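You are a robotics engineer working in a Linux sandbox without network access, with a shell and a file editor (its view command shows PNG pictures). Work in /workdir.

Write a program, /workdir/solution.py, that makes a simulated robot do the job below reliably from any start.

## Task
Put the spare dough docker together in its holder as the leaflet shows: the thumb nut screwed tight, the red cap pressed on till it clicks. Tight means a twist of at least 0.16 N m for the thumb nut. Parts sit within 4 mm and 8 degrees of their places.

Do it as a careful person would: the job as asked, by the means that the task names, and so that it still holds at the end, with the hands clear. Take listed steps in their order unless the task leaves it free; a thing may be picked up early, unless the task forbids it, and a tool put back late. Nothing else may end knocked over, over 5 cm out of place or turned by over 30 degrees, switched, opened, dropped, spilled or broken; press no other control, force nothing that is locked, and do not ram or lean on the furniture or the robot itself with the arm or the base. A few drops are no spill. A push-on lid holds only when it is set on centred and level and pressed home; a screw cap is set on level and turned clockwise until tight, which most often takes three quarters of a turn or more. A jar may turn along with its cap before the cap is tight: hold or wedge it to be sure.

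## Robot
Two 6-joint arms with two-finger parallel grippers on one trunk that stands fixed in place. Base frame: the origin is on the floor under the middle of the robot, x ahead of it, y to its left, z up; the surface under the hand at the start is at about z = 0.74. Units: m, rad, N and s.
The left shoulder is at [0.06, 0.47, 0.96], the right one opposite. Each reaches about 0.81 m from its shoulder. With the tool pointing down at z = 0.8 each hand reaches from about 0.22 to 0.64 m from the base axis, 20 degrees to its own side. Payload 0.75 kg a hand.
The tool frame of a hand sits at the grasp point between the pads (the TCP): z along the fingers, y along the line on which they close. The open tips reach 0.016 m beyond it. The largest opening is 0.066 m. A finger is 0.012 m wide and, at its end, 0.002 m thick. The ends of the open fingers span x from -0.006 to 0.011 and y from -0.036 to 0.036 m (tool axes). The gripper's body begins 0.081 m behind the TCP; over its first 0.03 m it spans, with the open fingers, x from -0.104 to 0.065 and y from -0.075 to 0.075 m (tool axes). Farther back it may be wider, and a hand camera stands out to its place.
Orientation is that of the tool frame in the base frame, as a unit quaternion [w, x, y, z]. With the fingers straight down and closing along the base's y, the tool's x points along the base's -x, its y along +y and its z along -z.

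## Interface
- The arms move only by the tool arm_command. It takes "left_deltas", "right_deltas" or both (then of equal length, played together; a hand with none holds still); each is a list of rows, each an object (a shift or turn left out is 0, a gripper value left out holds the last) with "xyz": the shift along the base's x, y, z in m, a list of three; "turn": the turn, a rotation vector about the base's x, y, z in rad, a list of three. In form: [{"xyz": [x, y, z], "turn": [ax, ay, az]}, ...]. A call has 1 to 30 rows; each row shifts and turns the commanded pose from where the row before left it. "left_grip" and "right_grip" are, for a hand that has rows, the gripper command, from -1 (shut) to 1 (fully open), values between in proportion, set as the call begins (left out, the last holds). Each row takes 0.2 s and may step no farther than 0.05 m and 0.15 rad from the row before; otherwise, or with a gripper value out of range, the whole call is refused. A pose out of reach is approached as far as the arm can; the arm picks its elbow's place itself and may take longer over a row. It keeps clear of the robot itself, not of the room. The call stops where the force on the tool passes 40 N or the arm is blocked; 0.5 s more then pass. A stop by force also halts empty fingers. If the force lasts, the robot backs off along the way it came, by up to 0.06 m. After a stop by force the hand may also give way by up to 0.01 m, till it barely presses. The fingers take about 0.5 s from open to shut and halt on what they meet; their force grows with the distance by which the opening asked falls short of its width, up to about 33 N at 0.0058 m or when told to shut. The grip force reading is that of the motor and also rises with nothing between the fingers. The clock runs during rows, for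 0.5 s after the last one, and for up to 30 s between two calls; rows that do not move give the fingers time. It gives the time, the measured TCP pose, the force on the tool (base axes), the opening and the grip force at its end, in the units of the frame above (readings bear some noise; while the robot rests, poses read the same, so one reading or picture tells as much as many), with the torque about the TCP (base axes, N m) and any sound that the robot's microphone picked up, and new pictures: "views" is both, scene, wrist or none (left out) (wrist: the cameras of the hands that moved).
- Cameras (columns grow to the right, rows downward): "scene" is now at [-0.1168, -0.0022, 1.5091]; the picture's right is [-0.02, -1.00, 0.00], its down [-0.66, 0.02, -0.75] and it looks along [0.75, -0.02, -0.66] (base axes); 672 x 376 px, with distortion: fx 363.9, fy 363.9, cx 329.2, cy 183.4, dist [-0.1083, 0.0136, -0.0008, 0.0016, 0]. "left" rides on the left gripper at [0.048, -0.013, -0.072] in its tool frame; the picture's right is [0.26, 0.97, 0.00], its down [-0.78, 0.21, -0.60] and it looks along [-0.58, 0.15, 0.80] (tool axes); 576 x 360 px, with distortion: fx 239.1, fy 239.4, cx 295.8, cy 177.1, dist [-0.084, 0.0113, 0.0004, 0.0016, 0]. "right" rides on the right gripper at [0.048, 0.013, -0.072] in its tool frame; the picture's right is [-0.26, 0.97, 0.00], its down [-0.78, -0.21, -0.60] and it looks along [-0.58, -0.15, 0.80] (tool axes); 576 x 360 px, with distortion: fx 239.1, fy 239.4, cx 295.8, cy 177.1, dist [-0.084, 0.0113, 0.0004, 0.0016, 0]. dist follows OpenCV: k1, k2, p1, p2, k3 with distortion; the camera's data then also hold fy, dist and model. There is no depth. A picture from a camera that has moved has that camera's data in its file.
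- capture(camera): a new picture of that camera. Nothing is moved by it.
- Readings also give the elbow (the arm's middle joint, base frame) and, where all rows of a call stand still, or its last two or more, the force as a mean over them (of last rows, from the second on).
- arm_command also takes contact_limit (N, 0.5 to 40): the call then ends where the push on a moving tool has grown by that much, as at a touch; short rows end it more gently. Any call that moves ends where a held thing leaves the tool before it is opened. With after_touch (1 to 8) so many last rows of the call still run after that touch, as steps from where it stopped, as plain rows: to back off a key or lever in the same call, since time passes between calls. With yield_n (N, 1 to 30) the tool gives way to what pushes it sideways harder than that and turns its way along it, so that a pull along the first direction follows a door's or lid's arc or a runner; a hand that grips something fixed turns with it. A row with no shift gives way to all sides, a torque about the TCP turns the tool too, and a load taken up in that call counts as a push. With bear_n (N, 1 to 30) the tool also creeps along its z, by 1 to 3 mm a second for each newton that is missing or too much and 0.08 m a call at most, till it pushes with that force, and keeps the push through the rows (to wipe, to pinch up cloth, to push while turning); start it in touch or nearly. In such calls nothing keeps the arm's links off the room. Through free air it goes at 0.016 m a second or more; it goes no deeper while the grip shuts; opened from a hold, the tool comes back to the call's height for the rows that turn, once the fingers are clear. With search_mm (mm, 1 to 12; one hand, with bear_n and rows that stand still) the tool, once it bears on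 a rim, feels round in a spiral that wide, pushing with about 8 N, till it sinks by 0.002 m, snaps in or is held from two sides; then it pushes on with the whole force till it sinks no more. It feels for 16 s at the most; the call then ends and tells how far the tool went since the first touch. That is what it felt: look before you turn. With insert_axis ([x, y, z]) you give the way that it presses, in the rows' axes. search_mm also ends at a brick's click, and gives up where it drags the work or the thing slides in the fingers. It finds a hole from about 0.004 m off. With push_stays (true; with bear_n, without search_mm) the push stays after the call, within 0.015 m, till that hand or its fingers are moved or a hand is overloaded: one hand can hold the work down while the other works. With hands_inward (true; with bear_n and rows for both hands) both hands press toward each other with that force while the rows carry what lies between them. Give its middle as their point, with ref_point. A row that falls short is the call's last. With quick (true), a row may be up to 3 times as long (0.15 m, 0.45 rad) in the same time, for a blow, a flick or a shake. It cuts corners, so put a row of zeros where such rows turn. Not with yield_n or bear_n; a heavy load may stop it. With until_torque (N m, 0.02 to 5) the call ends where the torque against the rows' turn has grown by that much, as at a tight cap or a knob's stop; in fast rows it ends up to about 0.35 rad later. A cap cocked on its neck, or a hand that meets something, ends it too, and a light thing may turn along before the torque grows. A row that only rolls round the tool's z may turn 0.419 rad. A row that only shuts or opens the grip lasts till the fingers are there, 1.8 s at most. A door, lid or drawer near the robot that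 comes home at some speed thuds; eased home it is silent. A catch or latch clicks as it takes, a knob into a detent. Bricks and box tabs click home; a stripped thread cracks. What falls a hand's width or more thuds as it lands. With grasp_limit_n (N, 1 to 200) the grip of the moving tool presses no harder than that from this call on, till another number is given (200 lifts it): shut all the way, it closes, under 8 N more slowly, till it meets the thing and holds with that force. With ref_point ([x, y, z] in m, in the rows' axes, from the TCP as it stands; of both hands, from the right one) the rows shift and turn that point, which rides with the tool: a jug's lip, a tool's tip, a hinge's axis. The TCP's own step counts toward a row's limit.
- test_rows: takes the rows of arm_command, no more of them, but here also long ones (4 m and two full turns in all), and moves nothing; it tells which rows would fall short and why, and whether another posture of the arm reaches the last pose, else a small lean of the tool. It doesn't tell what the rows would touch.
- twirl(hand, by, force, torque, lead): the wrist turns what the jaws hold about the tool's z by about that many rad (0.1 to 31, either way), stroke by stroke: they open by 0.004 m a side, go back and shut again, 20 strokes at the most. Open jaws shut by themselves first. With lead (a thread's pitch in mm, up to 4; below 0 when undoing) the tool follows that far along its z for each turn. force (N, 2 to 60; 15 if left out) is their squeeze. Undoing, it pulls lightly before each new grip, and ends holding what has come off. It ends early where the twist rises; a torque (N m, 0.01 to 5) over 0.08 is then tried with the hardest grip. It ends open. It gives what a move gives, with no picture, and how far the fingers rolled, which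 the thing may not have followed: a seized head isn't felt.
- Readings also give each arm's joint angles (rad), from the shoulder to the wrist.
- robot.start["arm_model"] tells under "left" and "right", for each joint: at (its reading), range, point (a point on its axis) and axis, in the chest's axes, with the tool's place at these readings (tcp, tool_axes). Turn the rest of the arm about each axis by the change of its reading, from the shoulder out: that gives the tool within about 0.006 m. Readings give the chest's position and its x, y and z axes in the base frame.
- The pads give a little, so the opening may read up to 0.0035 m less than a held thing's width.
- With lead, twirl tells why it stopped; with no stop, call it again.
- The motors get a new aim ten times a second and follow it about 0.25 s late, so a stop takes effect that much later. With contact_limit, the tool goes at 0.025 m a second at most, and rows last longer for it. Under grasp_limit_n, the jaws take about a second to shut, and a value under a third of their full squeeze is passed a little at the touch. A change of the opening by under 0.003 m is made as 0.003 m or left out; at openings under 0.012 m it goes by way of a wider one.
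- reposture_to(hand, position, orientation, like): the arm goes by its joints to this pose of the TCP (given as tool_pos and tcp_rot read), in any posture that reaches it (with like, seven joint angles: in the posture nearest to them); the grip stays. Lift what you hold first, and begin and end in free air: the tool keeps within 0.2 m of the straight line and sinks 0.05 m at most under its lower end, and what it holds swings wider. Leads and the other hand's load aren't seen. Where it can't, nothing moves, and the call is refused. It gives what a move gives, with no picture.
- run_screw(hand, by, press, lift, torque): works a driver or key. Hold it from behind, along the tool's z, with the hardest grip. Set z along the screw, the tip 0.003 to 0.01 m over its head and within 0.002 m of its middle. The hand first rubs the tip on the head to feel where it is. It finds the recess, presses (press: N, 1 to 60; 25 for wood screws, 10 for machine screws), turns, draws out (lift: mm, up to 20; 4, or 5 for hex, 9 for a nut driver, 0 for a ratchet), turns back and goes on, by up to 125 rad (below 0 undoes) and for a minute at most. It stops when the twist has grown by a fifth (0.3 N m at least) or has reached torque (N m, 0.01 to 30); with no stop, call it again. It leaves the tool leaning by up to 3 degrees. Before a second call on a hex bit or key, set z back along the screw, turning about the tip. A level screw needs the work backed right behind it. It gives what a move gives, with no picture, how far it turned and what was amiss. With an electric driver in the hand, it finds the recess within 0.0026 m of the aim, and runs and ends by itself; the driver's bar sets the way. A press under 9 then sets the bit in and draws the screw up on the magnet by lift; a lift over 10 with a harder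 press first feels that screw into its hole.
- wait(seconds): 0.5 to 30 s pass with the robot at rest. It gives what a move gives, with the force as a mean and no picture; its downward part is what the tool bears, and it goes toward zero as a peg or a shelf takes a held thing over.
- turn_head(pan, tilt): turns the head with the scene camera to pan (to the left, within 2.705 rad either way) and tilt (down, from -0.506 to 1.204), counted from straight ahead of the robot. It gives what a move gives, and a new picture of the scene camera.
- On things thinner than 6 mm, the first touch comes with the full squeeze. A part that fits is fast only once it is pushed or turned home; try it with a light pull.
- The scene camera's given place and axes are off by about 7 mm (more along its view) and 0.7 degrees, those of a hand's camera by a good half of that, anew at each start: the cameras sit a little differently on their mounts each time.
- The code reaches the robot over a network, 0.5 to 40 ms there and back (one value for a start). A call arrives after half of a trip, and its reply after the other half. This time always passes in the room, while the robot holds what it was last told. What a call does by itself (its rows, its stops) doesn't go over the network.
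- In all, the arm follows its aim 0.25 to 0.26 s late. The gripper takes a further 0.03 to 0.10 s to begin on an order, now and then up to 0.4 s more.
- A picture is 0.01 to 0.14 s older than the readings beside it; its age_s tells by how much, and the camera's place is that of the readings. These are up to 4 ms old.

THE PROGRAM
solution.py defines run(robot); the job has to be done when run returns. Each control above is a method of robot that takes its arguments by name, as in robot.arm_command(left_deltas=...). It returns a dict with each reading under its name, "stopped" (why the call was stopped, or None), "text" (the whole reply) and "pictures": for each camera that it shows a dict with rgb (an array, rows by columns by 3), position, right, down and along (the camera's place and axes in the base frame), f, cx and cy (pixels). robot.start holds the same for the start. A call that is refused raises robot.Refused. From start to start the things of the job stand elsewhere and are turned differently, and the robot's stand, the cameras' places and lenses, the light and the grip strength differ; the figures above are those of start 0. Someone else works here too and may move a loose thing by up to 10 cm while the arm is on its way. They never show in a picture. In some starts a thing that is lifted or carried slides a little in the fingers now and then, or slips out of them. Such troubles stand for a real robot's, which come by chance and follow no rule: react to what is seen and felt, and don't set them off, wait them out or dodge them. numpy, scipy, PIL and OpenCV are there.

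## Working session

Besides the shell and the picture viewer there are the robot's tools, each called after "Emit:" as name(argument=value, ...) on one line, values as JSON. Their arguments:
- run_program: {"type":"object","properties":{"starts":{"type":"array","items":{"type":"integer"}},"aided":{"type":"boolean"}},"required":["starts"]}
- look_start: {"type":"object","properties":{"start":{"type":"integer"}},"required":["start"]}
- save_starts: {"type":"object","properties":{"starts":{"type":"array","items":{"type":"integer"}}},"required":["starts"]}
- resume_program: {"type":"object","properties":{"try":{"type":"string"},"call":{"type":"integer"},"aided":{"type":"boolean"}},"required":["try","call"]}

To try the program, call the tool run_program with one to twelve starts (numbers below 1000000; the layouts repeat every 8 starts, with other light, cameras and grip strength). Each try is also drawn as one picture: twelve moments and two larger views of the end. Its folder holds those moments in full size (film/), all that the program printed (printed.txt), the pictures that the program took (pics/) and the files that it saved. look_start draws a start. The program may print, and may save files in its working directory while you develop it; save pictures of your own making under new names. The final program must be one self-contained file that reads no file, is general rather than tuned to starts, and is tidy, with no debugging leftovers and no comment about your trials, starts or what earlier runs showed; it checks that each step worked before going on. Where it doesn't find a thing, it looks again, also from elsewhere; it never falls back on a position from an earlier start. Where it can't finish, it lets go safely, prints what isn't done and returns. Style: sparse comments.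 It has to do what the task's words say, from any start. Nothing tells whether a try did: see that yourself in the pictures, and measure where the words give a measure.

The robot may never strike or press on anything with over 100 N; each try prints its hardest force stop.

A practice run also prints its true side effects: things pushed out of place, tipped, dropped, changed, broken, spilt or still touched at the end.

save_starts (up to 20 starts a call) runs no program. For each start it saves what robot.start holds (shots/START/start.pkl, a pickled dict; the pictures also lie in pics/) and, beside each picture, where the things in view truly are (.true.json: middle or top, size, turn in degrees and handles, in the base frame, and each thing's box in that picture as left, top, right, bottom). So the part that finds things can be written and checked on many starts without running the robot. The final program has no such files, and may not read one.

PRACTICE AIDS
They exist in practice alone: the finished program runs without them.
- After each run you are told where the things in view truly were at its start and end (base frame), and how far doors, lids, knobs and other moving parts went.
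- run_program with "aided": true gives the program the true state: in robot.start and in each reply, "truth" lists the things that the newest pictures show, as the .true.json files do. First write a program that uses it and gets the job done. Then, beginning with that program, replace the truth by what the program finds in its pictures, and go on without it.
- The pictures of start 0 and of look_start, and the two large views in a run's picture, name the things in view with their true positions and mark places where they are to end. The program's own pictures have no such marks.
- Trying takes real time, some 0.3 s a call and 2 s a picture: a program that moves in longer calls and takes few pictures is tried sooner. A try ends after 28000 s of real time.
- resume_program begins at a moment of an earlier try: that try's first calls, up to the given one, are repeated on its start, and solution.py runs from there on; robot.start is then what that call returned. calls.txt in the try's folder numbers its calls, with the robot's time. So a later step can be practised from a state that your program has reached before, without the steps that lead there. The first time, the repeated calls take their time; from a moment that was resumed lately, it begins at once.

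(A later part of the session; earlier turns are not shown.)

View /tmp/m.png

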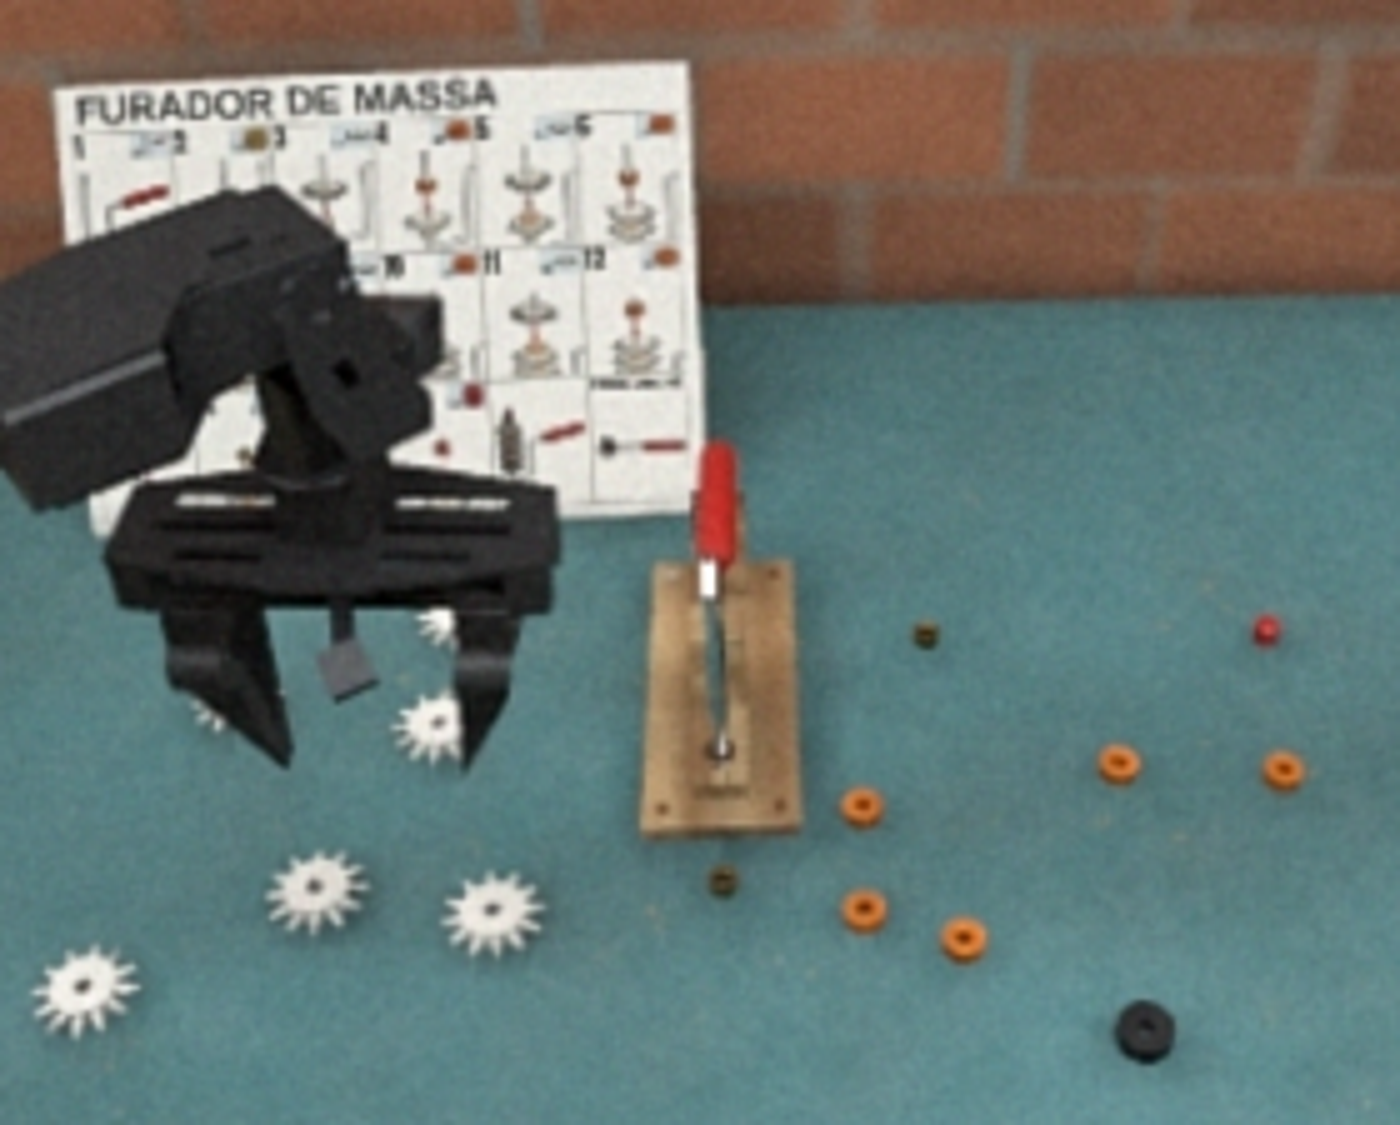

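```bash
cd /workdir; cat > dev/base.py <<'EOF'
import numpy as np, cv2, json, pickle
from scipy.spatial.transform import Rotation as Rot
DOWN = Rot.from_matrix([[-1,0,0],[0,1,0],[0,0,-1]])
def rot(q): return Rot.from_quat([q[1],q[2],q[3],q[0]])
def pose(r,h): return np.array(r[h+'_tool_pos']), rot(r[h+'_tcp_rot'])
def rows(p0,R0,p1,R1,step=0.04,turn=0.13,pad=0):
    dp=np.array(p1)-p0; dr=(R1*R0.inv()).as_rotvec()
    n=max(1,int(np.ceil(max(np.linalg.norm(dp)/step,np.linalg.norm(dr)/turn))))
    return [{'xyz':(dp/n).tolist(),'turn':(dr/n).tolist()}]*n+[{}]*pad
def brief(r,h):
    p,R=pose(r,h)
    return f"t={r['clock']:.1f} {h} p={np.round(p,4)} rv={np.round(np.degrees((R*DOWN.inv()).as_rotvec()),1)} F={r[h+'_contact_force']} T={r[h+'_ft_torque']} w={r[h+'_grip_width']} gf={r[h+'_grip_force']} st={r['stopped']}"
EOF
cat dev/base.py > solution.py; cat >> solution.py <<'EOF'
def run(robot):
    r=robot.start
    def go(h,p,R,views='wrist',**k):
        nonlocal r
        p0,R0=pose(r,h)
        r=robot.arm_command(**{h+'_deltas':rows(p0,R0,p,R,pad=1)},views=views,**k)
        print(brief(r,h)); print('   target',p,np.degrees((R*DOWN.inv()).as_rotvec()))
    Y=lambda a: Rot.from_rotvec([0,np.radians(a),0])
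    Z=lambda a: Rot.from_rotvec([0,0,np.radians(a)])
    go('left',[0.50,0.22,0.92],Y(-40)*DOWN)
    print(r['text'])
    for y in (0.35,0.22,0.10):
        for z in (0.93,0.85):
            go('left',[0.64,y,z],Z(-12)*Y(-50)*DOWN)
    go('left',[0.5,0.15,0.95],Y(-40)*DOWN,views='none')
    go('left',[0.30,0.55,1.0],DOWN,views='none')
    go('right',[0.30,-0.55,1.0],DOWN,views='scene')
    r=robot.turn_head(pan=0.2,tilt=0.6)
    go('right',[0.45,-0.07,0.95],DOWN)
    go('right',[0.47,-0.07,0.88],Y(-20)*DOWN)
    go('right',[0.47,-0.07,0.80],Y(-30)*DOWN)
    go('right',[0.47,-0.2,0.85],Y(-30)*DOWN)
    go('right',[0.55,-0.16,0.85],Z(80)*Y(-40)*DOWN)
    go('right',[0.62,-0.22,0.85],Z(80)*Y(-40)*DOWN)
EOF
```

```text
(no output)
```

Emit:
run_program(starts=[0], aided=true)

```text
start 0: the program ran to its end; ended at 30 s after 17 calls; force stops 0; side effects: none; picture: runs/003_start0/film.png
truly, at the start (base frame, m): brass bush middle [0.665, -0.129, 0.744], turned -69.0 degrees; spiked wheel middle [0.421, 0.05, 0.745], turned -72.0 degrees; wheel spacer middle [0.48, -0.126, 0.744], turned -65.0 degrees; spiked wheel middle [0.421, 0.158, 0.745], turned -59.0 degrees; wheel spacer middle [0.548, -0.141, 0.744], turned -106.0 degrees; spiked wheel middle [0.475, 0.254, 0.745], turned -92.0 degrees; wheel spacer middle [0.518, -0.361, 0.744], turned -82.0 degrees; spiked wheel middle [0.525, 0.021, 0.745], turned -48.0 degrees; wheel spacer middle [0.535, -0.207, 0.744], turned -79.0 degrees; spiked wheel middle [0.563, 0.134, 0.745], turned -75.0 degrees; wheel spacer middle [0.59, -0.275, 0.744], turned -83.0 degrees; spiked wheel middle [0.6, 0.237, 0.745], turned -36.0 degrees; brass bush middle [0.607, -0.228, 0.744], turned -76.0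 degrees; thumb nut middle [0.356, -0.3, 0.746], turned -129.0 degrees; axle cap middle [0.547, -0.299, 0.748], turned -114.0 degrees; docker frame middle [0.626, -0.07, 0.838], turned -90.0 degrees
truly, at the end (base frame, m): brass bush middle [0.665, -0.129, 0.744], turned -69.0 degrees; spiked wheel middle [0.421, 0.05, 0.745], turned -72.0 degrees; wheel spacer middle [0.418, -0.058, 0.744], turned -72.0 degrees; spiked wheel middle [0.421, 0.158, 0.745], turned -59.0 degrees; wheel spacer middle [0.548, -0.141, 0.744], turned -106.0 degrees; spiked wheel middle [0.475, 0.254, 0.745], turned -92.0 degrees; wheel spacer middle [0.518, -0.361, 0.744], turned -82.0 degrees; spiked wheel middle [0.525, 0.021, 0.745], turned -48.0 degrees; wheel spacer middle [0.535, -0.207, 0.744], turned -79.0 degrees; spiked wheel middle [0.563, 0.134, 0.745], turned -75.0 degrees; wheel spacer middle [0.59, -0.275, 0.744], turned -83.0 degrees; spiked wheel middle [0.6, 0.237, 0.745], turned -36.0 degrees; brass bush middle [0.607, -0.228, 0.744], turned -76.0 degrees; thumb nut middle [0.356, -0.3, 0.746], turned -129.0 degrees; axle cap middle [0.547, -0.299, 0.748], turned -114.0 degrees; docker frame middle [0.626, -0.07, 0.838], turned -90.0 degrees
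, 2.2] T=[0.02, 0.07, -0.05] w=0.0659 gf=0.2 st=None
   target [0.64, 0.35, 0.85] [ -5.23548761 -49.81233722 -11.22753941]
t=5.7 left p=[0.6403 0.3454 0.8542] rv=[ -5.2 -50.2 -11.3] F=[-0.7, -0.2, 0.5] T=[0.05, -0.05, -0.02] w=0.0659 gf=0.1 st=None
   target [0.64, 0.22, 0.93] [ -5.23548761 -49.81233722 -11.22753941]
t=7.7 left p=[0.6381 0.2201 0.849 ] rv=[ -5.3 -49.6 -11.4] F=[-3.3, 1.9, 1.5] T=[-0.02, -0.05, -0.11] w=0.0659 gf=0.1 st=None
   target [0.64, 0.22, 0.85] [ -5.23548761 -49.81233722 -11.22753941]
t=9.4 left p=[0.6415 0.1005 0.9262] rv=[ -5.  -49.6 -11.4] F=[-4.9, 4.3, -0.2] T=[-0.07, -0.04, -0.06] w=0.0659 gf=0.0 st=None
   target [0.64, 0.1, 0.93] [ -5.23548761 -49.81233722 -11.22753941]
t=10.7 left p=[0.6417 0.1013 0.8557] rv=[ -5.3 -50.4 -10.3] F=[0.5, -1.4, 2.3] T=[0.05, 0.09, 0.08] w=0.0659 gf=0.1 st=None
   target [0.64, 0.1, 0.85] [ -5.23548761 -49.81233722 -11.22753941]
t=12.5 left p=[0.5012 0.1461 0.9393] rv=[  0.8 -39.5  -1.2] F=[3.7, -3.1, -2.2] T=[-0.05, -0.05, -0.04] w=0.0659 gf=0.0 st=None
   target [0.5, 0.15, 0.95] [  0. -40.   0.]
t=14.8 left p=[0.3625 0.4218 0.9945] rv=[  1.6 -13.2   0.9] F=[4.2, -0.3, -0.9] T=[-0.01, -0.1, 0.0] w=0.0659 gf=0.0 st=None
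   target [0.3, 0.55, 1.0] [0. 0. 0.]
t=17.6 right p=[ 0.2955 -0.5482  1.0018] rv=[0.5 0.3 0.1] F=[-1.6, 1.7, -0.7] T=[0.02, 0.11, 0.0] w=0.0659 gf=0.1 st=None
   target [0.3, -0.55, 1.0] [0. 0. 0.]
t=22.1 right p=[ 0.4548 -0.0703  0.9474] rv=[-0.5 -0.3  0.1] F=[-6.5, -5.7, -2.3] T=[0.11, -0.02, 0.01] w=0.0659 gf=0.0 st=None
   target [0.45, -0.07, 0.95] [0. 0. 0.]
t=23.4 right p=[ 0.4676 -0.0737  0.863 ] rv=[ -1.5 -18.9   0. ] F=[5.5, 5.6, -1.9] T=[-0.07, 0.08, -0.02] w=0.0659 gf=0.0 st=None
   target [0.47, -0.07, 0.88] [  0. -20.   0.]
t=24.6 right p=[ 0.4723 -0.0702  0.8209] rv=[  1.7 -31.3   0. ] F=[0.6, 1.5, 2.1] T=[-0.09, 0.07, -0.09] w=0.0659 gf=0.0 st=None
   target [0.47, -0.07, 0.8] [  0. -30.   0.]
t=26.1 right p=[ 0.468  -0.2012  0.8387] rv=[ -0.9 -29.2   0.3] F=[3.7, 3.2, -2.6] T=[-0.09, 0.03, -0.03] w=0.0659 gf=0.1 st=None
   target [0.47, -0.2, 0.85] [  0. -30.   0.]
t=29.1 right p=[ 0.5475 -0.1583  0.8554] rv=[ 30.2 -32.1  75.5] F=[-3.9, -1.6, 0.8] T=[0.03, -0.03, -0.11] w=0.0659 gf=0.0 st=None
   target [0.55, -0.16, 0.85] [ 27.84493152 -33.18429717  76.50332059]
t=30.4 right p=[ 0.6231 -0.224   0.8488] rv=[ 27.9 -33.3  76.8] F=[-6.3, -2.2, 1.4] T=[0.0, -0.08, -0.1] w=0.0659 gf=0.0 st=None
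   target [0.62, -0.22, 0.85] [ 27.84493152 -33.18429717  76.50332059]
```

```bash
cd /workdir/runs/003_start0; ls . pics; cat printed.txt | head -40; cat calls.txt | cut -c1-200 | head -30
```

```text
.:
calls.txt
film
film.png
pics
printed.txt
solution.py

pics:
000_left.json
000_left.png
000_right.json
000_right.png
000_scene.json
000_scene.png
001_left.json
001_left.png
002_left.json
002_left.png
003_left.json
003_left.png
004_left.json
004_left.png
006_left.json
006_left.png
007_left.json
007_left.png
008_left.json
008_left.png
012_scene.json
012_scene.png
013_scene.json
013_scene.png
014_right.json
014_right.png
015_right.json
015_right.png
016_right.json
016_right.png
018_right.json
018_right.png
019_right.json
019_right.png
020_right.json
020_right.png
t=1.9 left p=[0.4991 0.2232 0.9253] rv=[ -0.6 -40.   -0.1] F=[0.7, -0.2, 0.7] T=[0.06, 0.02, 0.05] w=0.0659 gf=0.0 st=None
   target [0.5, 0.22, 0.92] [  0. -40.   0.]
clock: 1.9
left_tool_pos: [0.4991, 0.2232, 0.9253]
left_tcp_rot: [0.342, 0.001, 0.94, -0.005]
left_contact_force: [0.7, -0.2, 0.7]
left_ft_torque: [0.06, 0.02, 0.05]
left_grip_width: 0.0659
left_grip_force: 0.0
left_joint angles: [0.668, 0.274, 0.0, 1.836, -0.778, 0.59, 1.229]
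left_elbow: [0.169, 0.3841, 1.2331]
right_tool_pos: [0.317, -0.1555, 1.0347]
right_tcp_rot: [-0.005, -0.003, 1.0, -0.004]
right_contact_force: [-1.4, -0.5, -0.6]
right_ft_torque: [-0.04, -0.05, -0.01]
right_grip_width: 0.0659
right_grip_force: 0.1
right_joint angles: [0.885, 0.168, 0.0, 1.44, 0.003, 1.546, 0.88]
right_elbow: [0.1289, -0.3862, 1.246]
left joints allow a turn about the tool's z of: [4.189, -1.745]
chest position: [-0.0, 0.0001, 0.96]
chest axes: [[1.0, 0.0, 0.0], [0.0, 1.0, 0.0], [0.0, 0.0, 1.0]]
head pan, tilt: [-0.024, 0.721]
t=3.7 left p=[0.6376 0.3515 0.925 ] rv=[ -5.4 -49.4 -11.5] F=[-4.2, 0.9, 0.3] T=[0.04, 0.09, -0.03] w=0.0659 gf=0.1 st=None
   target [0.64, 0.35, 0.93] [ -5.23548761 -49.81233722 -11.22753941]
t=5.0 left p=[0.6409 0.3485 0.8546] rv=[ -5.  -50.3 -11. ] F=[0.4, 0.2, 2.2] T=[0.02, 0.07, -0.05] w=0.0659 gf=0.2 st=None
   target [0.64, 0.35, 0.85] [ -5.23548761 -49.81233722 -11.22753941]
t=5.7 left p=[0.6403 0.3454 0.8542] rv=[ -5.2 -50.2 -11.3] F=[-0.7, -0.2, 0.5] T=[0.05, -0.05, -0.02] w=0.0659 gf=0.1 st=None
   target [0.64, 0.22, 0.93] [ -5.23548761 -49.81233722 -11.22753941]
t=7.7 left p=[0.6381 0.2201 0.849 ] rv=[ -5.3 -49.6 -11.4] F=[-3.3, 1.9, 1.5] T=[-0.02, -0.05, -0.11] w=0.0659 gf=0.1 st=None
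   target [0.64, 0.22, 0.85] [ -5.23548761 -49.81233722 -11.22753941]
t=9.4 left p=[0.6415 0.1005 0.9262] rv=[ -5.  -49.6 -11.4] F=[-4.9, 4.3, -0.2] T=[-0.07, -0.04, -0.06] w=0.0659 gf=0.0 st=None
   target [0.64, 0.1, 0.93] [ -5.23548761 -49.81233722 -11.22753941]
t=10.7 left p=[0.6417 0.1013 0.8557] rv=[ -5.3 -50.4 -10.3] F=[0.5, -1.4, 2.3] T=[0.05, 0.09, 0.08] w=0.0659 gf=0.1 st=None
   target [0.64, 0.1, 0.85] [ -5.23548761 -49.81233722 -11.22753941]
t=12.5 left p=[0.5012 0.1461 0.9393] rv=[  0.8 -39.5  -1.2] F=[3.7, -3.1, -2.2] T=[-0.05, -0.05, -0.04] w=0.0659 gf=0.0 st=None
   target [0.5, 0.15, 0.95] [  0. -40.   0.]
t=14.8 left p=[0.3625 0.4218 0.9945] rv=[  1.6 -13.2   0.9] F=[4.2, -0.3, -0.9] T=[-0.01, -0.1, 0.0] w=0.0659 gf=0.0 st=None
   target [0.3, 0.55, 1.0] [0. 0. 0.]
t=17.6 right p=[ 0.2955 -0.5482  1.0018] rv=[0.5 0.3 0.1] F=[-1.6, 1.7, -0.7] T=[0.02, 0.11, 0.0] w=0.0659 gf=0.1 st=None
1 1.9 s arm_command
2 3.7 s arm_command
3 5.0 s arm_command
4 5.7 s arm_command
5 7.7 s arm_command
6 9.4 s arm_command
7 10.7 s arm_command
8 12.5 s arm_command
9 14.8 s arm_command
10 17.6 s arm_command
11 18.8 s turn_head
12 22.1 s arm_command
13 23.4 s arm_command
14 24.6 s arm_command
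15 26.1 s arm_command
16 29.1 s arm_command
17 30.4 s arm_command
```

View /workdir/runs/003_start0/film.png

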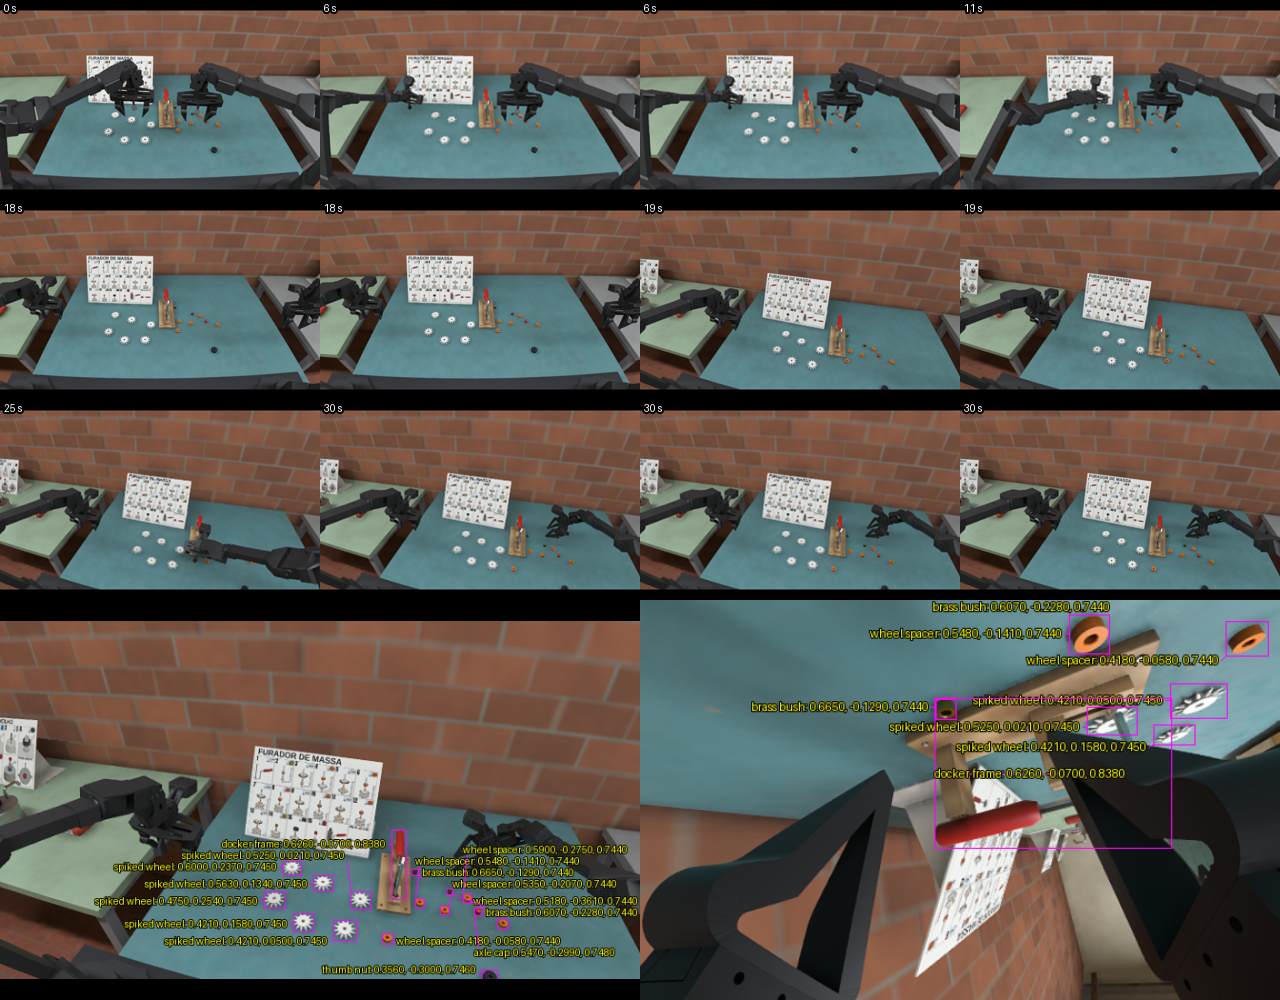

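```bash
cd /workdir; cat > dev/mont.py <<'EOF'
import sys
from PIL import Image, ImageDraw
import argparse
a=argparse.ArgumentParser(); a.add_argument('files',nargs='+'); a.add_argument('-c',type=int,default=2); a.add_argument('-s',type=float,default=1); a.add_argument('-r',action='store_true'); a.add_argument('-b',default=None); a.add_argument('-o',default='/tmp/m.png')
a=a.parse_args()
ims=[]
for f in a.files:
    im=Image.open(f).convert('RGB')
    if a.b: im=im.crop(tuple(int(x) for x in a.b.split(',')))
    if a.r: im=im.rotate(180)
    im=im.resize((int(im.width*a.s),int(im.height*a.s)),Image.BICUBIC)
    ImageDraw.Draw(im).text((3,3),'/'.join(f.split('/')[-3:]).replace('/pics','').replace('.png',''),fill=(255,255,0))
    ims.append(im)
W=max(i.width for i in ims);H=max(i.height for i in ims)
m=Image.new('RGB',(W*a.c,H*((len(ims)+a.c-1)//a.c)))
for i,im in enumerate(ims): m.paste(im,((i%a.c)*W,(i//a.c)*H))
m.save(a.o)
EOF
python3 dev/mont.py -r -s 1.4 runs/003_start0/pics/00{1,2,3,6,7,8}_left.png
```

```text
(no output)
```

View /tmp/m.png

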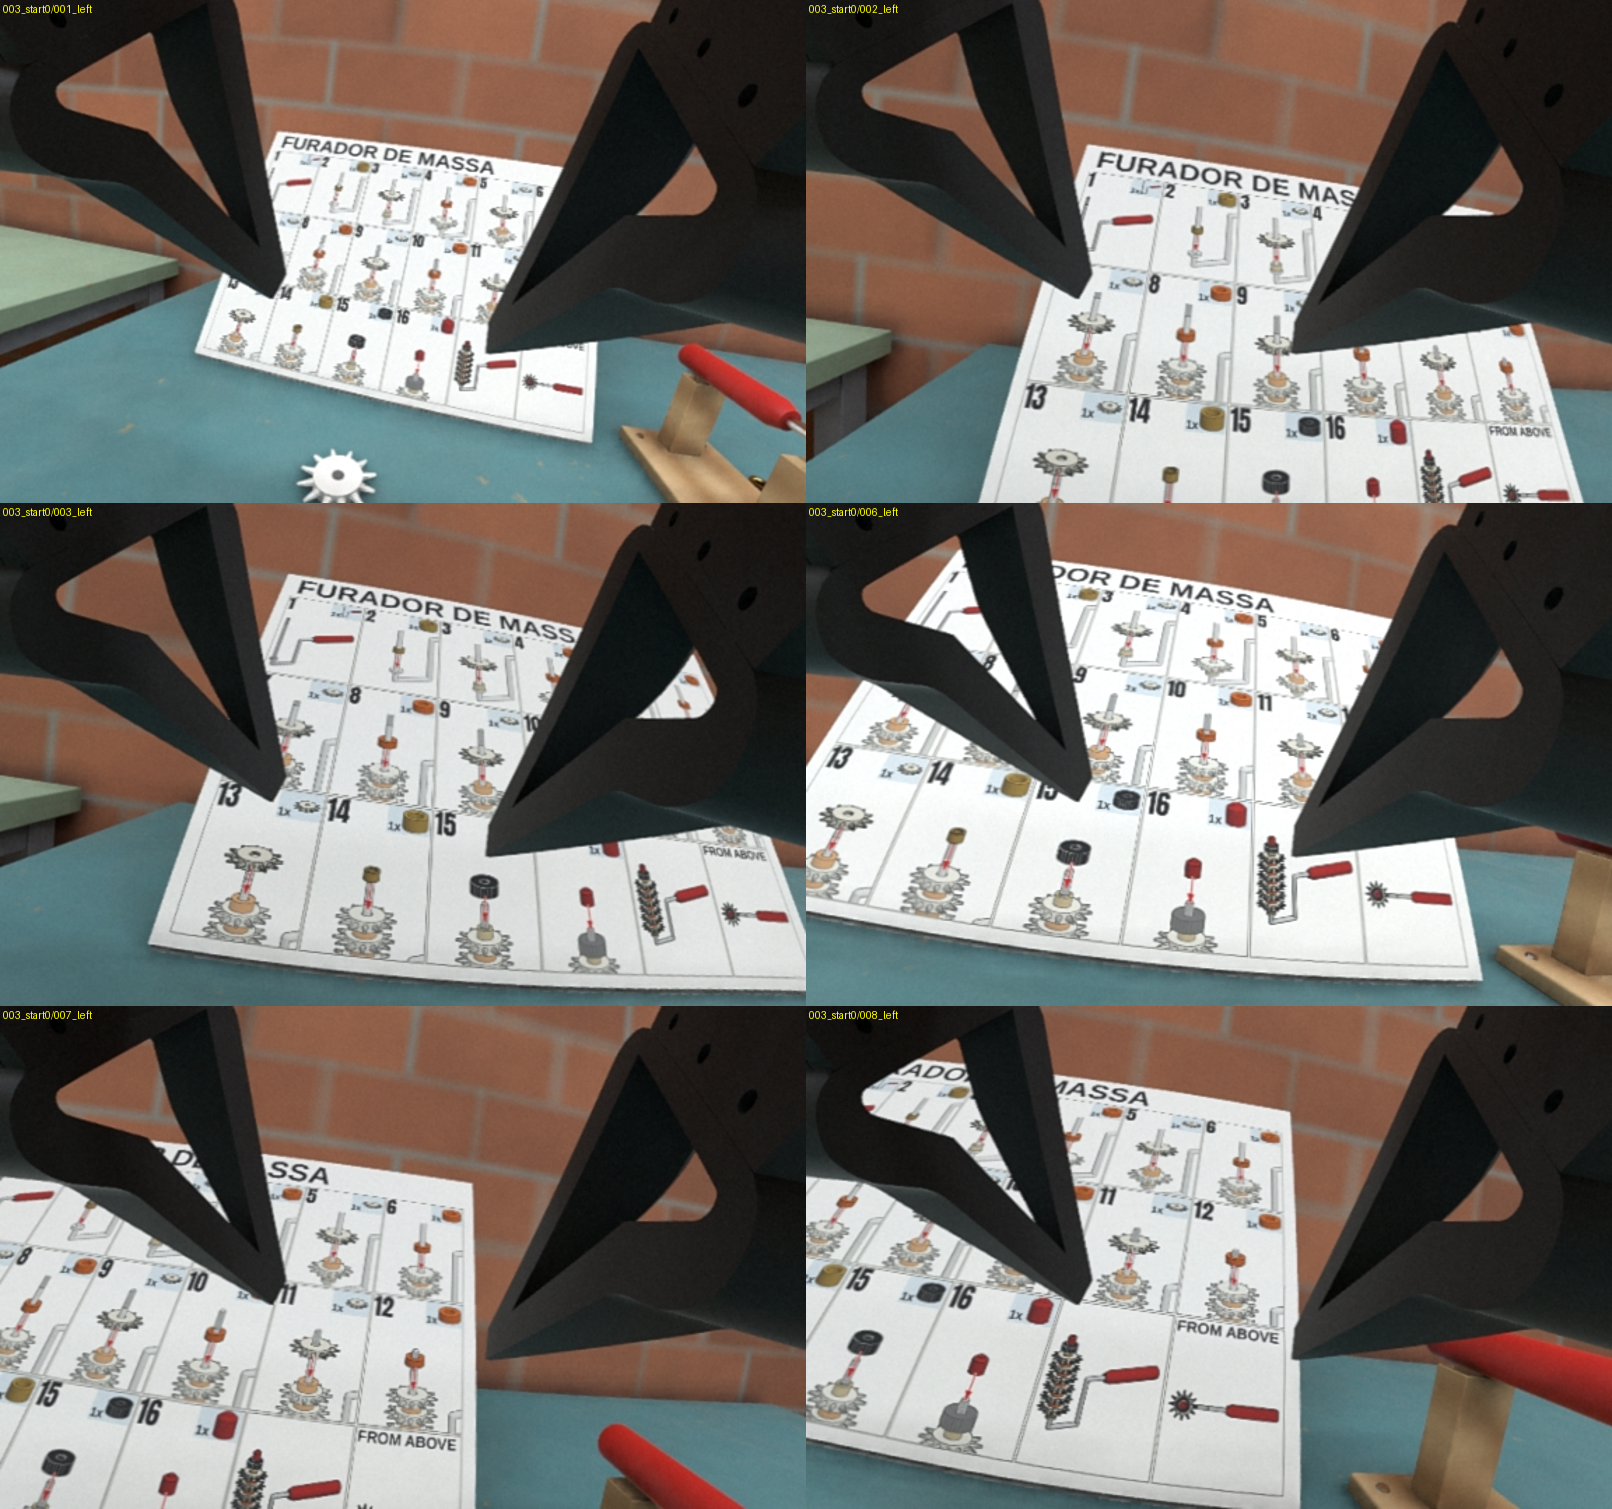

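```bash
cd /workdir; python3 dev/mont.py -r -s 1.4 runs/003_start0/pics/0{14,15,16,18,19,20}_right.png
```

```text
(no output)
```

View /tmp/m.png

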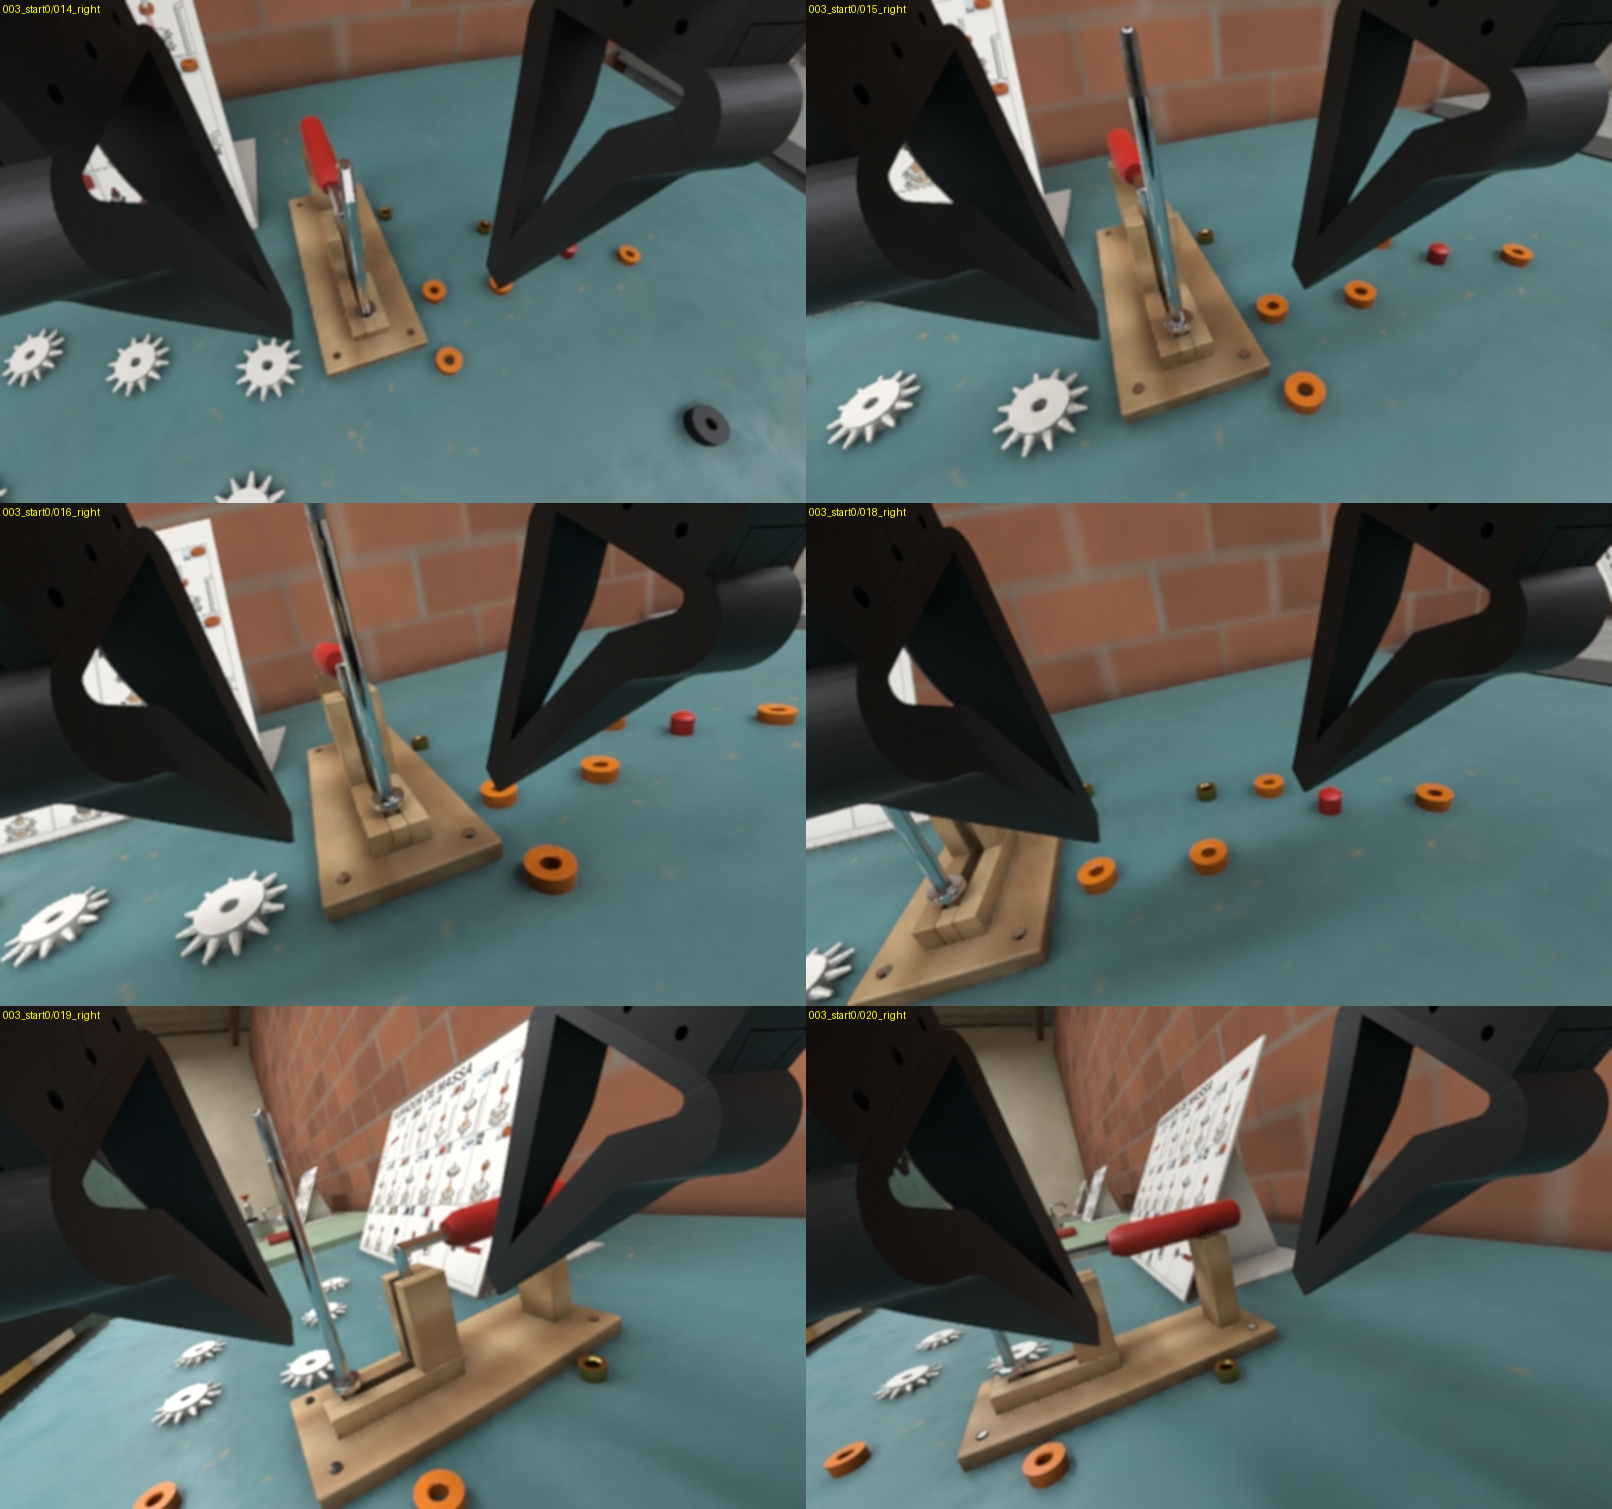

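```bash
cd /workdir
cat > dev/kin.py <<'EOF'
import numpy as np
from scipy.spatial.transform import Rotation as Rot
def rv(v): return Rot.from_rotvec(v).as_matrix()
class Chain:
    def __init__(s,m,chest):
        s.idx=[0,1,3,4,5,6]
        s.at=np.array(m['at'])[s.idx]; s.rng=np.array(m['range'])[s.idx]
        s.pt=np.array(m['point'])[s.idx]+chest; s.ax=np.array(m['axis'])[s.idx]; s.ax/=np.linalg.norm(s.ax,axis=1,keepdims=True)
        s.p0=np.array(m['tcp'])+chest; s.R0=Rot.from_matrix(np.array(m['tool_axes']).T).as_matrix()
    def fk(s,q,jac=False):
        R=np.eye(3); t=np.zeros(3); A=[];P=[]
        for a,p,d in zip(s.ax,s.pt,np.asarray(q)-s.at):
            A.append(R@a); P.append(R@p+t)
            Rj=rv(a*d); t=t+R@(p-Rj@p); R=R@Rj
        p=R@s.p0+t; Rt=R@s.R0
        if not jac: return p,Rt
        A=np.array(A);P=np.array(P)
        return p,Rt,np.vstack([np.cross(A,p-P).T,A.T]),P
    def ik(s,p,R,q):
        q=np.array(q,float)
        for i in range(100):
            a,B,J,_=s.fk(q,True)
            e=np.r_[p-a,0.2*Rot.from_matrix(R@B.T).as_rotvec()]; J=J*np.array([1,1,1,.2,.2,.2])[:,None]
            if np.linalg.norm(e)<1e-5: break
            dq=J.T@np.linalg.solve(J@J.T+1e-5*np.eye(6),e)
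            q=np.clip(q+dq/max(1,np.abs(dq).max()/0.3),s.rng[:,0],s.rng[:,1])
        return q,np.linalg.norm(e)
DOWN=np.diag([-1.,1,-1])
def ori(az,tilt,roll=0): return rv([0,0,az])@rv([0,-tilt,0])@DOWN@rv([0,0,roll])
EOF
python3 -c "
import sys; sys.path.insert(0,'dev')
from kin import *
import pickle
np.set_printoptions(precision=3,suppress=True,linewidth=150)
d=pickle.load(open('shots/0/start.pkl','rb'))
for h in ('left','right'):
    c=Chain(d['arm_model'][h],np.array(d['chest position']))
    p,R,J,P=c.fk(np.zeros(6),True); print(p,R,P,J[3:].T)
c=Chain(d['arm_model']['left'],np.array(d['chest position']))
print(c.fk([0.668, 0.274, 1.836, -0.778, 0.59, 1.229]))
for z in (0.752,0.80,0.94):
  for D in (0.35,0.45,0.55,0.62,0.65,0.69,0.72):
    for t in (30,45,55):
        q,e=c.ik(np.array([0.06+D,0.47,z]),ori(0,np.radians(t)),[0,0.3,1.3,0,0.5,0]); print(z,D,t,np.degrees(q[[1,2,4]]).round(0),round(e,3),end=' | ')
    print()
"
```

```text
[0.119 0.47  1.76 ] [[ 1.     0.001 -0.001]
 [-0.001  1.     0.   ]
 [ 0.001 -0.     1.   ]] [[0.06  0.47  0.912]
 [0.06  0.47  0.96 ]
 [0.12  0.47  1.26 ]
 [0.12  0.47  1.46 ]
 [0.12  0.47  1.56 ]
 [0.12  0.47  1.665]] [[ 0.  0. -1.]
 [-0.  1.  0.]
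 [-0.  1.  0.]
 [ 0. -0. -1.]
 [ 0.  1. -0.]
 [ 0. -0. -1.]]
[ 0.119 -0.47   1.76 ] [[ 1.    -0.001 -0.001]
 [ 0.001  1.     0.   ]
 [ 0.001 -0.     1.   ]] [[ 0.06  -0.47   0.912]
 [ 0.06  -0.47   0.96 ]
 [ 0.12  -0.47   1.26 ]
 [ 0.12  -0.47   1.46 ]
 [ 0.12  -0.47   1.56 ]
 [ 0.12  -0.47   1.665]] [[ 0.  0.  1.]
 [ 0.  1.  0.]
 [ 0.  1. -0.]
 [ 0.  0.  1.]
 [ 0.  1. -0.]
 [ 0.  0.  1.]]
(array([0.499, 0.223, 0.926]), array([[-0.766,  0.004,  0.643],
       [-0.002,  1.   , -0.009],
       [-0.643, -0.008, -0.766]]))
0.752 0.35 30 [ 23. 142. -14.] 0.0 | 0.752 0.35 45 [ 29. 149. -43.] 0.0 | 0.752 0.35 55 [ 37. 151. -63.] 0.0 | 
0.752 0.45 30 [ 31. 120.  -1.] 0.0 | 0.752 0.45 45 [ 33. 128. -27.] 0.0 | 0.752 0.45 55 [ 38. 132. -44.] 0.0 | 
0.752 0.55 30 [42. 95. 13.] 0.0 | 0.752 0.55 45 [ 42. 105. -12.] 0.0 | 0.752 0.55 55 [ 44. 109. -28.] 0.0 | 
0.752 0.62 30 [52. 73. 25.] 0.0 | 0.752 0.62 45 [50. 85. -0.] 0.0 | 0.752 0.62 55 [ 51.  91. -17.] 0.0 | 
0.752 0.65 30 [58. 60. 32.] 0.0 | 0.752 0.65 45 [54. 75.  5.] 0.0 | 0.752 0.65 55 [ 55.  82. -11.] 0.0 | 
0.752 0.69 30 [70. 37. 44.] 0.0 | 0.752 0.69 45 [62. 60. 14.] 0.0 | 0.752 0.69 55 [61. 67. -3.] 0.0 | 
0.752 0.72 30 [70.  2. 72.] 0.188 | 0.752 0.72 45 [70. 43. 22.] 0.0 | 0.752 0.72 55 [67. 54.  4.] 0.0 | 
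0.8 0.35 30 [ 11. 142.  -4.] 0.0 | 0.8 0.35 45 [ 16. 151. -31.] 0.0 | 0.8 0.35 55 [ 23. 154. -52.] 0.0 | 
0.8 0.45 30 [ 23. 121.   7.] 0.0 | 0.8 0.45 45 [ 24. 130. -19.] 0.0 | 0.8 0.45 55 [ 27. 134. -36.] 0.0 | 
0.8 0.55 30 [36. 95. 19.] 0.0 | 0.8 0.55 45 [ 34. 106.  -6.] 0.0 | 0.8 0.55 55 [ 36. 111. -22.] 0.0 | 
0.8 0.62 30 [47. 73. 30.] 0.0 | 0.8 0.62 45 [44. 87.  5.] 0.0 | 0.8 0.62 55 [ 44.  93. -12.] 0.0 | 
0.8 0.65 30 [53. 61. 36.] 0.0 | 0.8 0.65 45 [48. 77. 10.] 0.0 | 0.8 0.65 55 [48. 84. -7.] 0.0 | 
0.8 0.69 30 [65. 37. 48.] 0.0 | 0.8 0.69 45 [56. 61. 18.] 0.0 | 0.8 0.69 55 [55. 70.  0.] 0.0 | 
0.8 0.72 30 [70.  6. 64.] 0.023 | 0.8 0.72 45 [64. 45. 26.] 0.0 | 0.8 0.72 55 [61. 57.  7.] 0.0 | 
0.94 0.35 30 [-13. 133.  29.] 0.0 | 0.94 0.35 45 [-17. 144.   7.] 0.0 | 0.94 0.35 55 [-16. 151.  -9.] 0.0 | 
0.94 0.45 30 [  5. 113.  32.] 0.0 | 0.94 0.45 45 [  1. 125.   9.] 0.0 | 0.94 0.45 55 [  1. 132.  -8.] 0.0 | 
0.94 0.55 30 [22. 88. 40.] 0.0 | 0.94 0.55 45 [ 18. 102.  16.] 0.0 | 0.94 0.55 55 [ 17. 109.  -1.] 0.0 | 
0.94 0.62 30 [36. 64. 50.] 0.0 | 0.94 0.62 45 [30. 82. 23.] 0.0 | 0.94 0.62 55 [28. 91.  7.] 0.0 | 
0.94 0.65 30 [44. 50. 56.] 0.0 | 0.94 0.65 45 [35. 72. 28.] 0.0 | 0.94 0.65 55 [33. 82. 11.] 0.0 | 
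0.94 0.69 30 [63. 14. 73.] 0.026 | 0.94 0.69 45 [45. 55. 35.] 0.0 | 0.94 0.69 55 [41. 67. 17.] 0.0 | 
0.94 0.72 30 [67.  6. 76.] 0.035 | 0.94 0.72 45 [54. 36. 44.] 0.0 | 0.94 0.72 55 [48. 54. 23.] 0.0 | 
```

```bash
cd /workdir; cat > dev/base.py <<'EOF'
import numpy as np, cv2, json, pickle, time
from scipy.spatial.transform import Rotation as Rot
np.set_printoptions(precision=4,suppress=True,linewidth=170)
def rv(v): return Rot.from_rotvec(v).as_matrix()
def log(R): return Rot.from_matrix(R).as_rotvec()
DOWN=np.diag([-1.,1,-1])
def ori(az,tilt,roll=0): return rv([0,0,az])@rv([0,-tilt,0])@DOWN@rv([0,0,roll])
def rot(q): return Rot.from_quat([q[1],q[2],q[3],q[0]]).as_matrix()
def quat(R):
    q=Rot.from_matrix(R).as_quat(); return [float(q[3]),float(q[0]),float(q[1]),float(q[2])]
def pose(r,h): return np.array(r[h+'_tool_pos']), rot(r[h+'_tcp_rot'])
SH={'left':np.array([.06,.47,.96]),'right':np.array([.06,-.47,.96])}
def radial(h,p): d=np.array(p)-SH[h]; return np.arctan2(d[1],d[0])
def rows(p0,R0,p1,R1,step=0.04,turn=0.13,pad=0):
    dp=np.array(p1)-p0; dr=log(R1@R0.T)
    n=max(1,int(np.ceil(max(np.linalg.norm(dp)/step,np.linalg.norm(dr)/turn))))
    return [{'xyz':(dp/n).tolist(),'turn':(dr/n).tolist()}]*n+[{}]*pad
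def brief(r,h):
    p,R=pose(r,h)
    return f"t={r['clock']:.1f} {h} p={p} q={np.degrees(np.array(r[h+'_joint angles'])[[0,1,3,4,5,6]]).round(1)} F={r[h+'_contact_force']} T={r[h+'_ft_torque']} w={r[h+'_grip_width']} gf={r[h+'_grip_force']} st={r['stopped']}"
def extra(r):
    import re
    return [l for l in r['text'].split('\n') if not re.match(r'(clock|left_|right_|chest|head|left joints|right joints)',l)]
D=np.radians
EOF
cat dev/base.py > solution.py; cat >> solution.py <<'EOF'
def run(robot):
    r=robot.start
    LOG=[r]
    def cmd(h,rws,**k):
        nonlocal r
        r=robot.arm_command(**{h+'_deltas':rws},**k); LOG.append(r)
        if extra(r): print('   ',extra(r))
        return r
    def go(h,p,R,views='none',**k):
        p0,R0=pose(r,h)
        cmd(h,rows(p0,R0,p,R,pad=1),views=views,**k)
        p1,R1=pose(r,h)
        print(brief(r,h)); print('   err',(p1-p)*1000,np.degrees(log(R1@R.T)))
    h='right'
    P=np.array([0.50,-0.12,0.97]); R=ori(radial(h,P),D(45))
    go('left',[0.40,0.25,1.0],ori(-.6,D(45)))
    go(h,P,R)
    for i in range(3):
        cmd(h,[{}]); print('zero',(pose(r,h)[0]-P)*1000)
    for ax in range(3):
        for s in (1,-1):
            for i in range(8):
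                d=[0,0,0]; d[ax]=0.002*s
                cmd(h,[{'xyz':d}]); print(ax,s,((pose(r,h)[0]-P)*1000).round(1),np.degrees(log(pose(r,h)[1]@R.T)).round(1),r[h+'_contact_force'])
    for i in range(4): go(h,P,R)
    r=robot.wait(seconds=3); print(brief(r,h))
    P=np.array([0.40,-0.05,1.0])
    go(h,P,ori(D(30),D(45)),views='both')
    go('left',[0.28,0.12,1.10],ori(D(-110),D(50)),views='both')
    go(h,P,ori(D(30),D(45)),views='both',right_grip=-1)
    r=robot.capture(camera='left')
    print(r.keys())
    pickle.dump(LOG,open('log.pkl','wb'))
EOF
```

```text
(no output)
```

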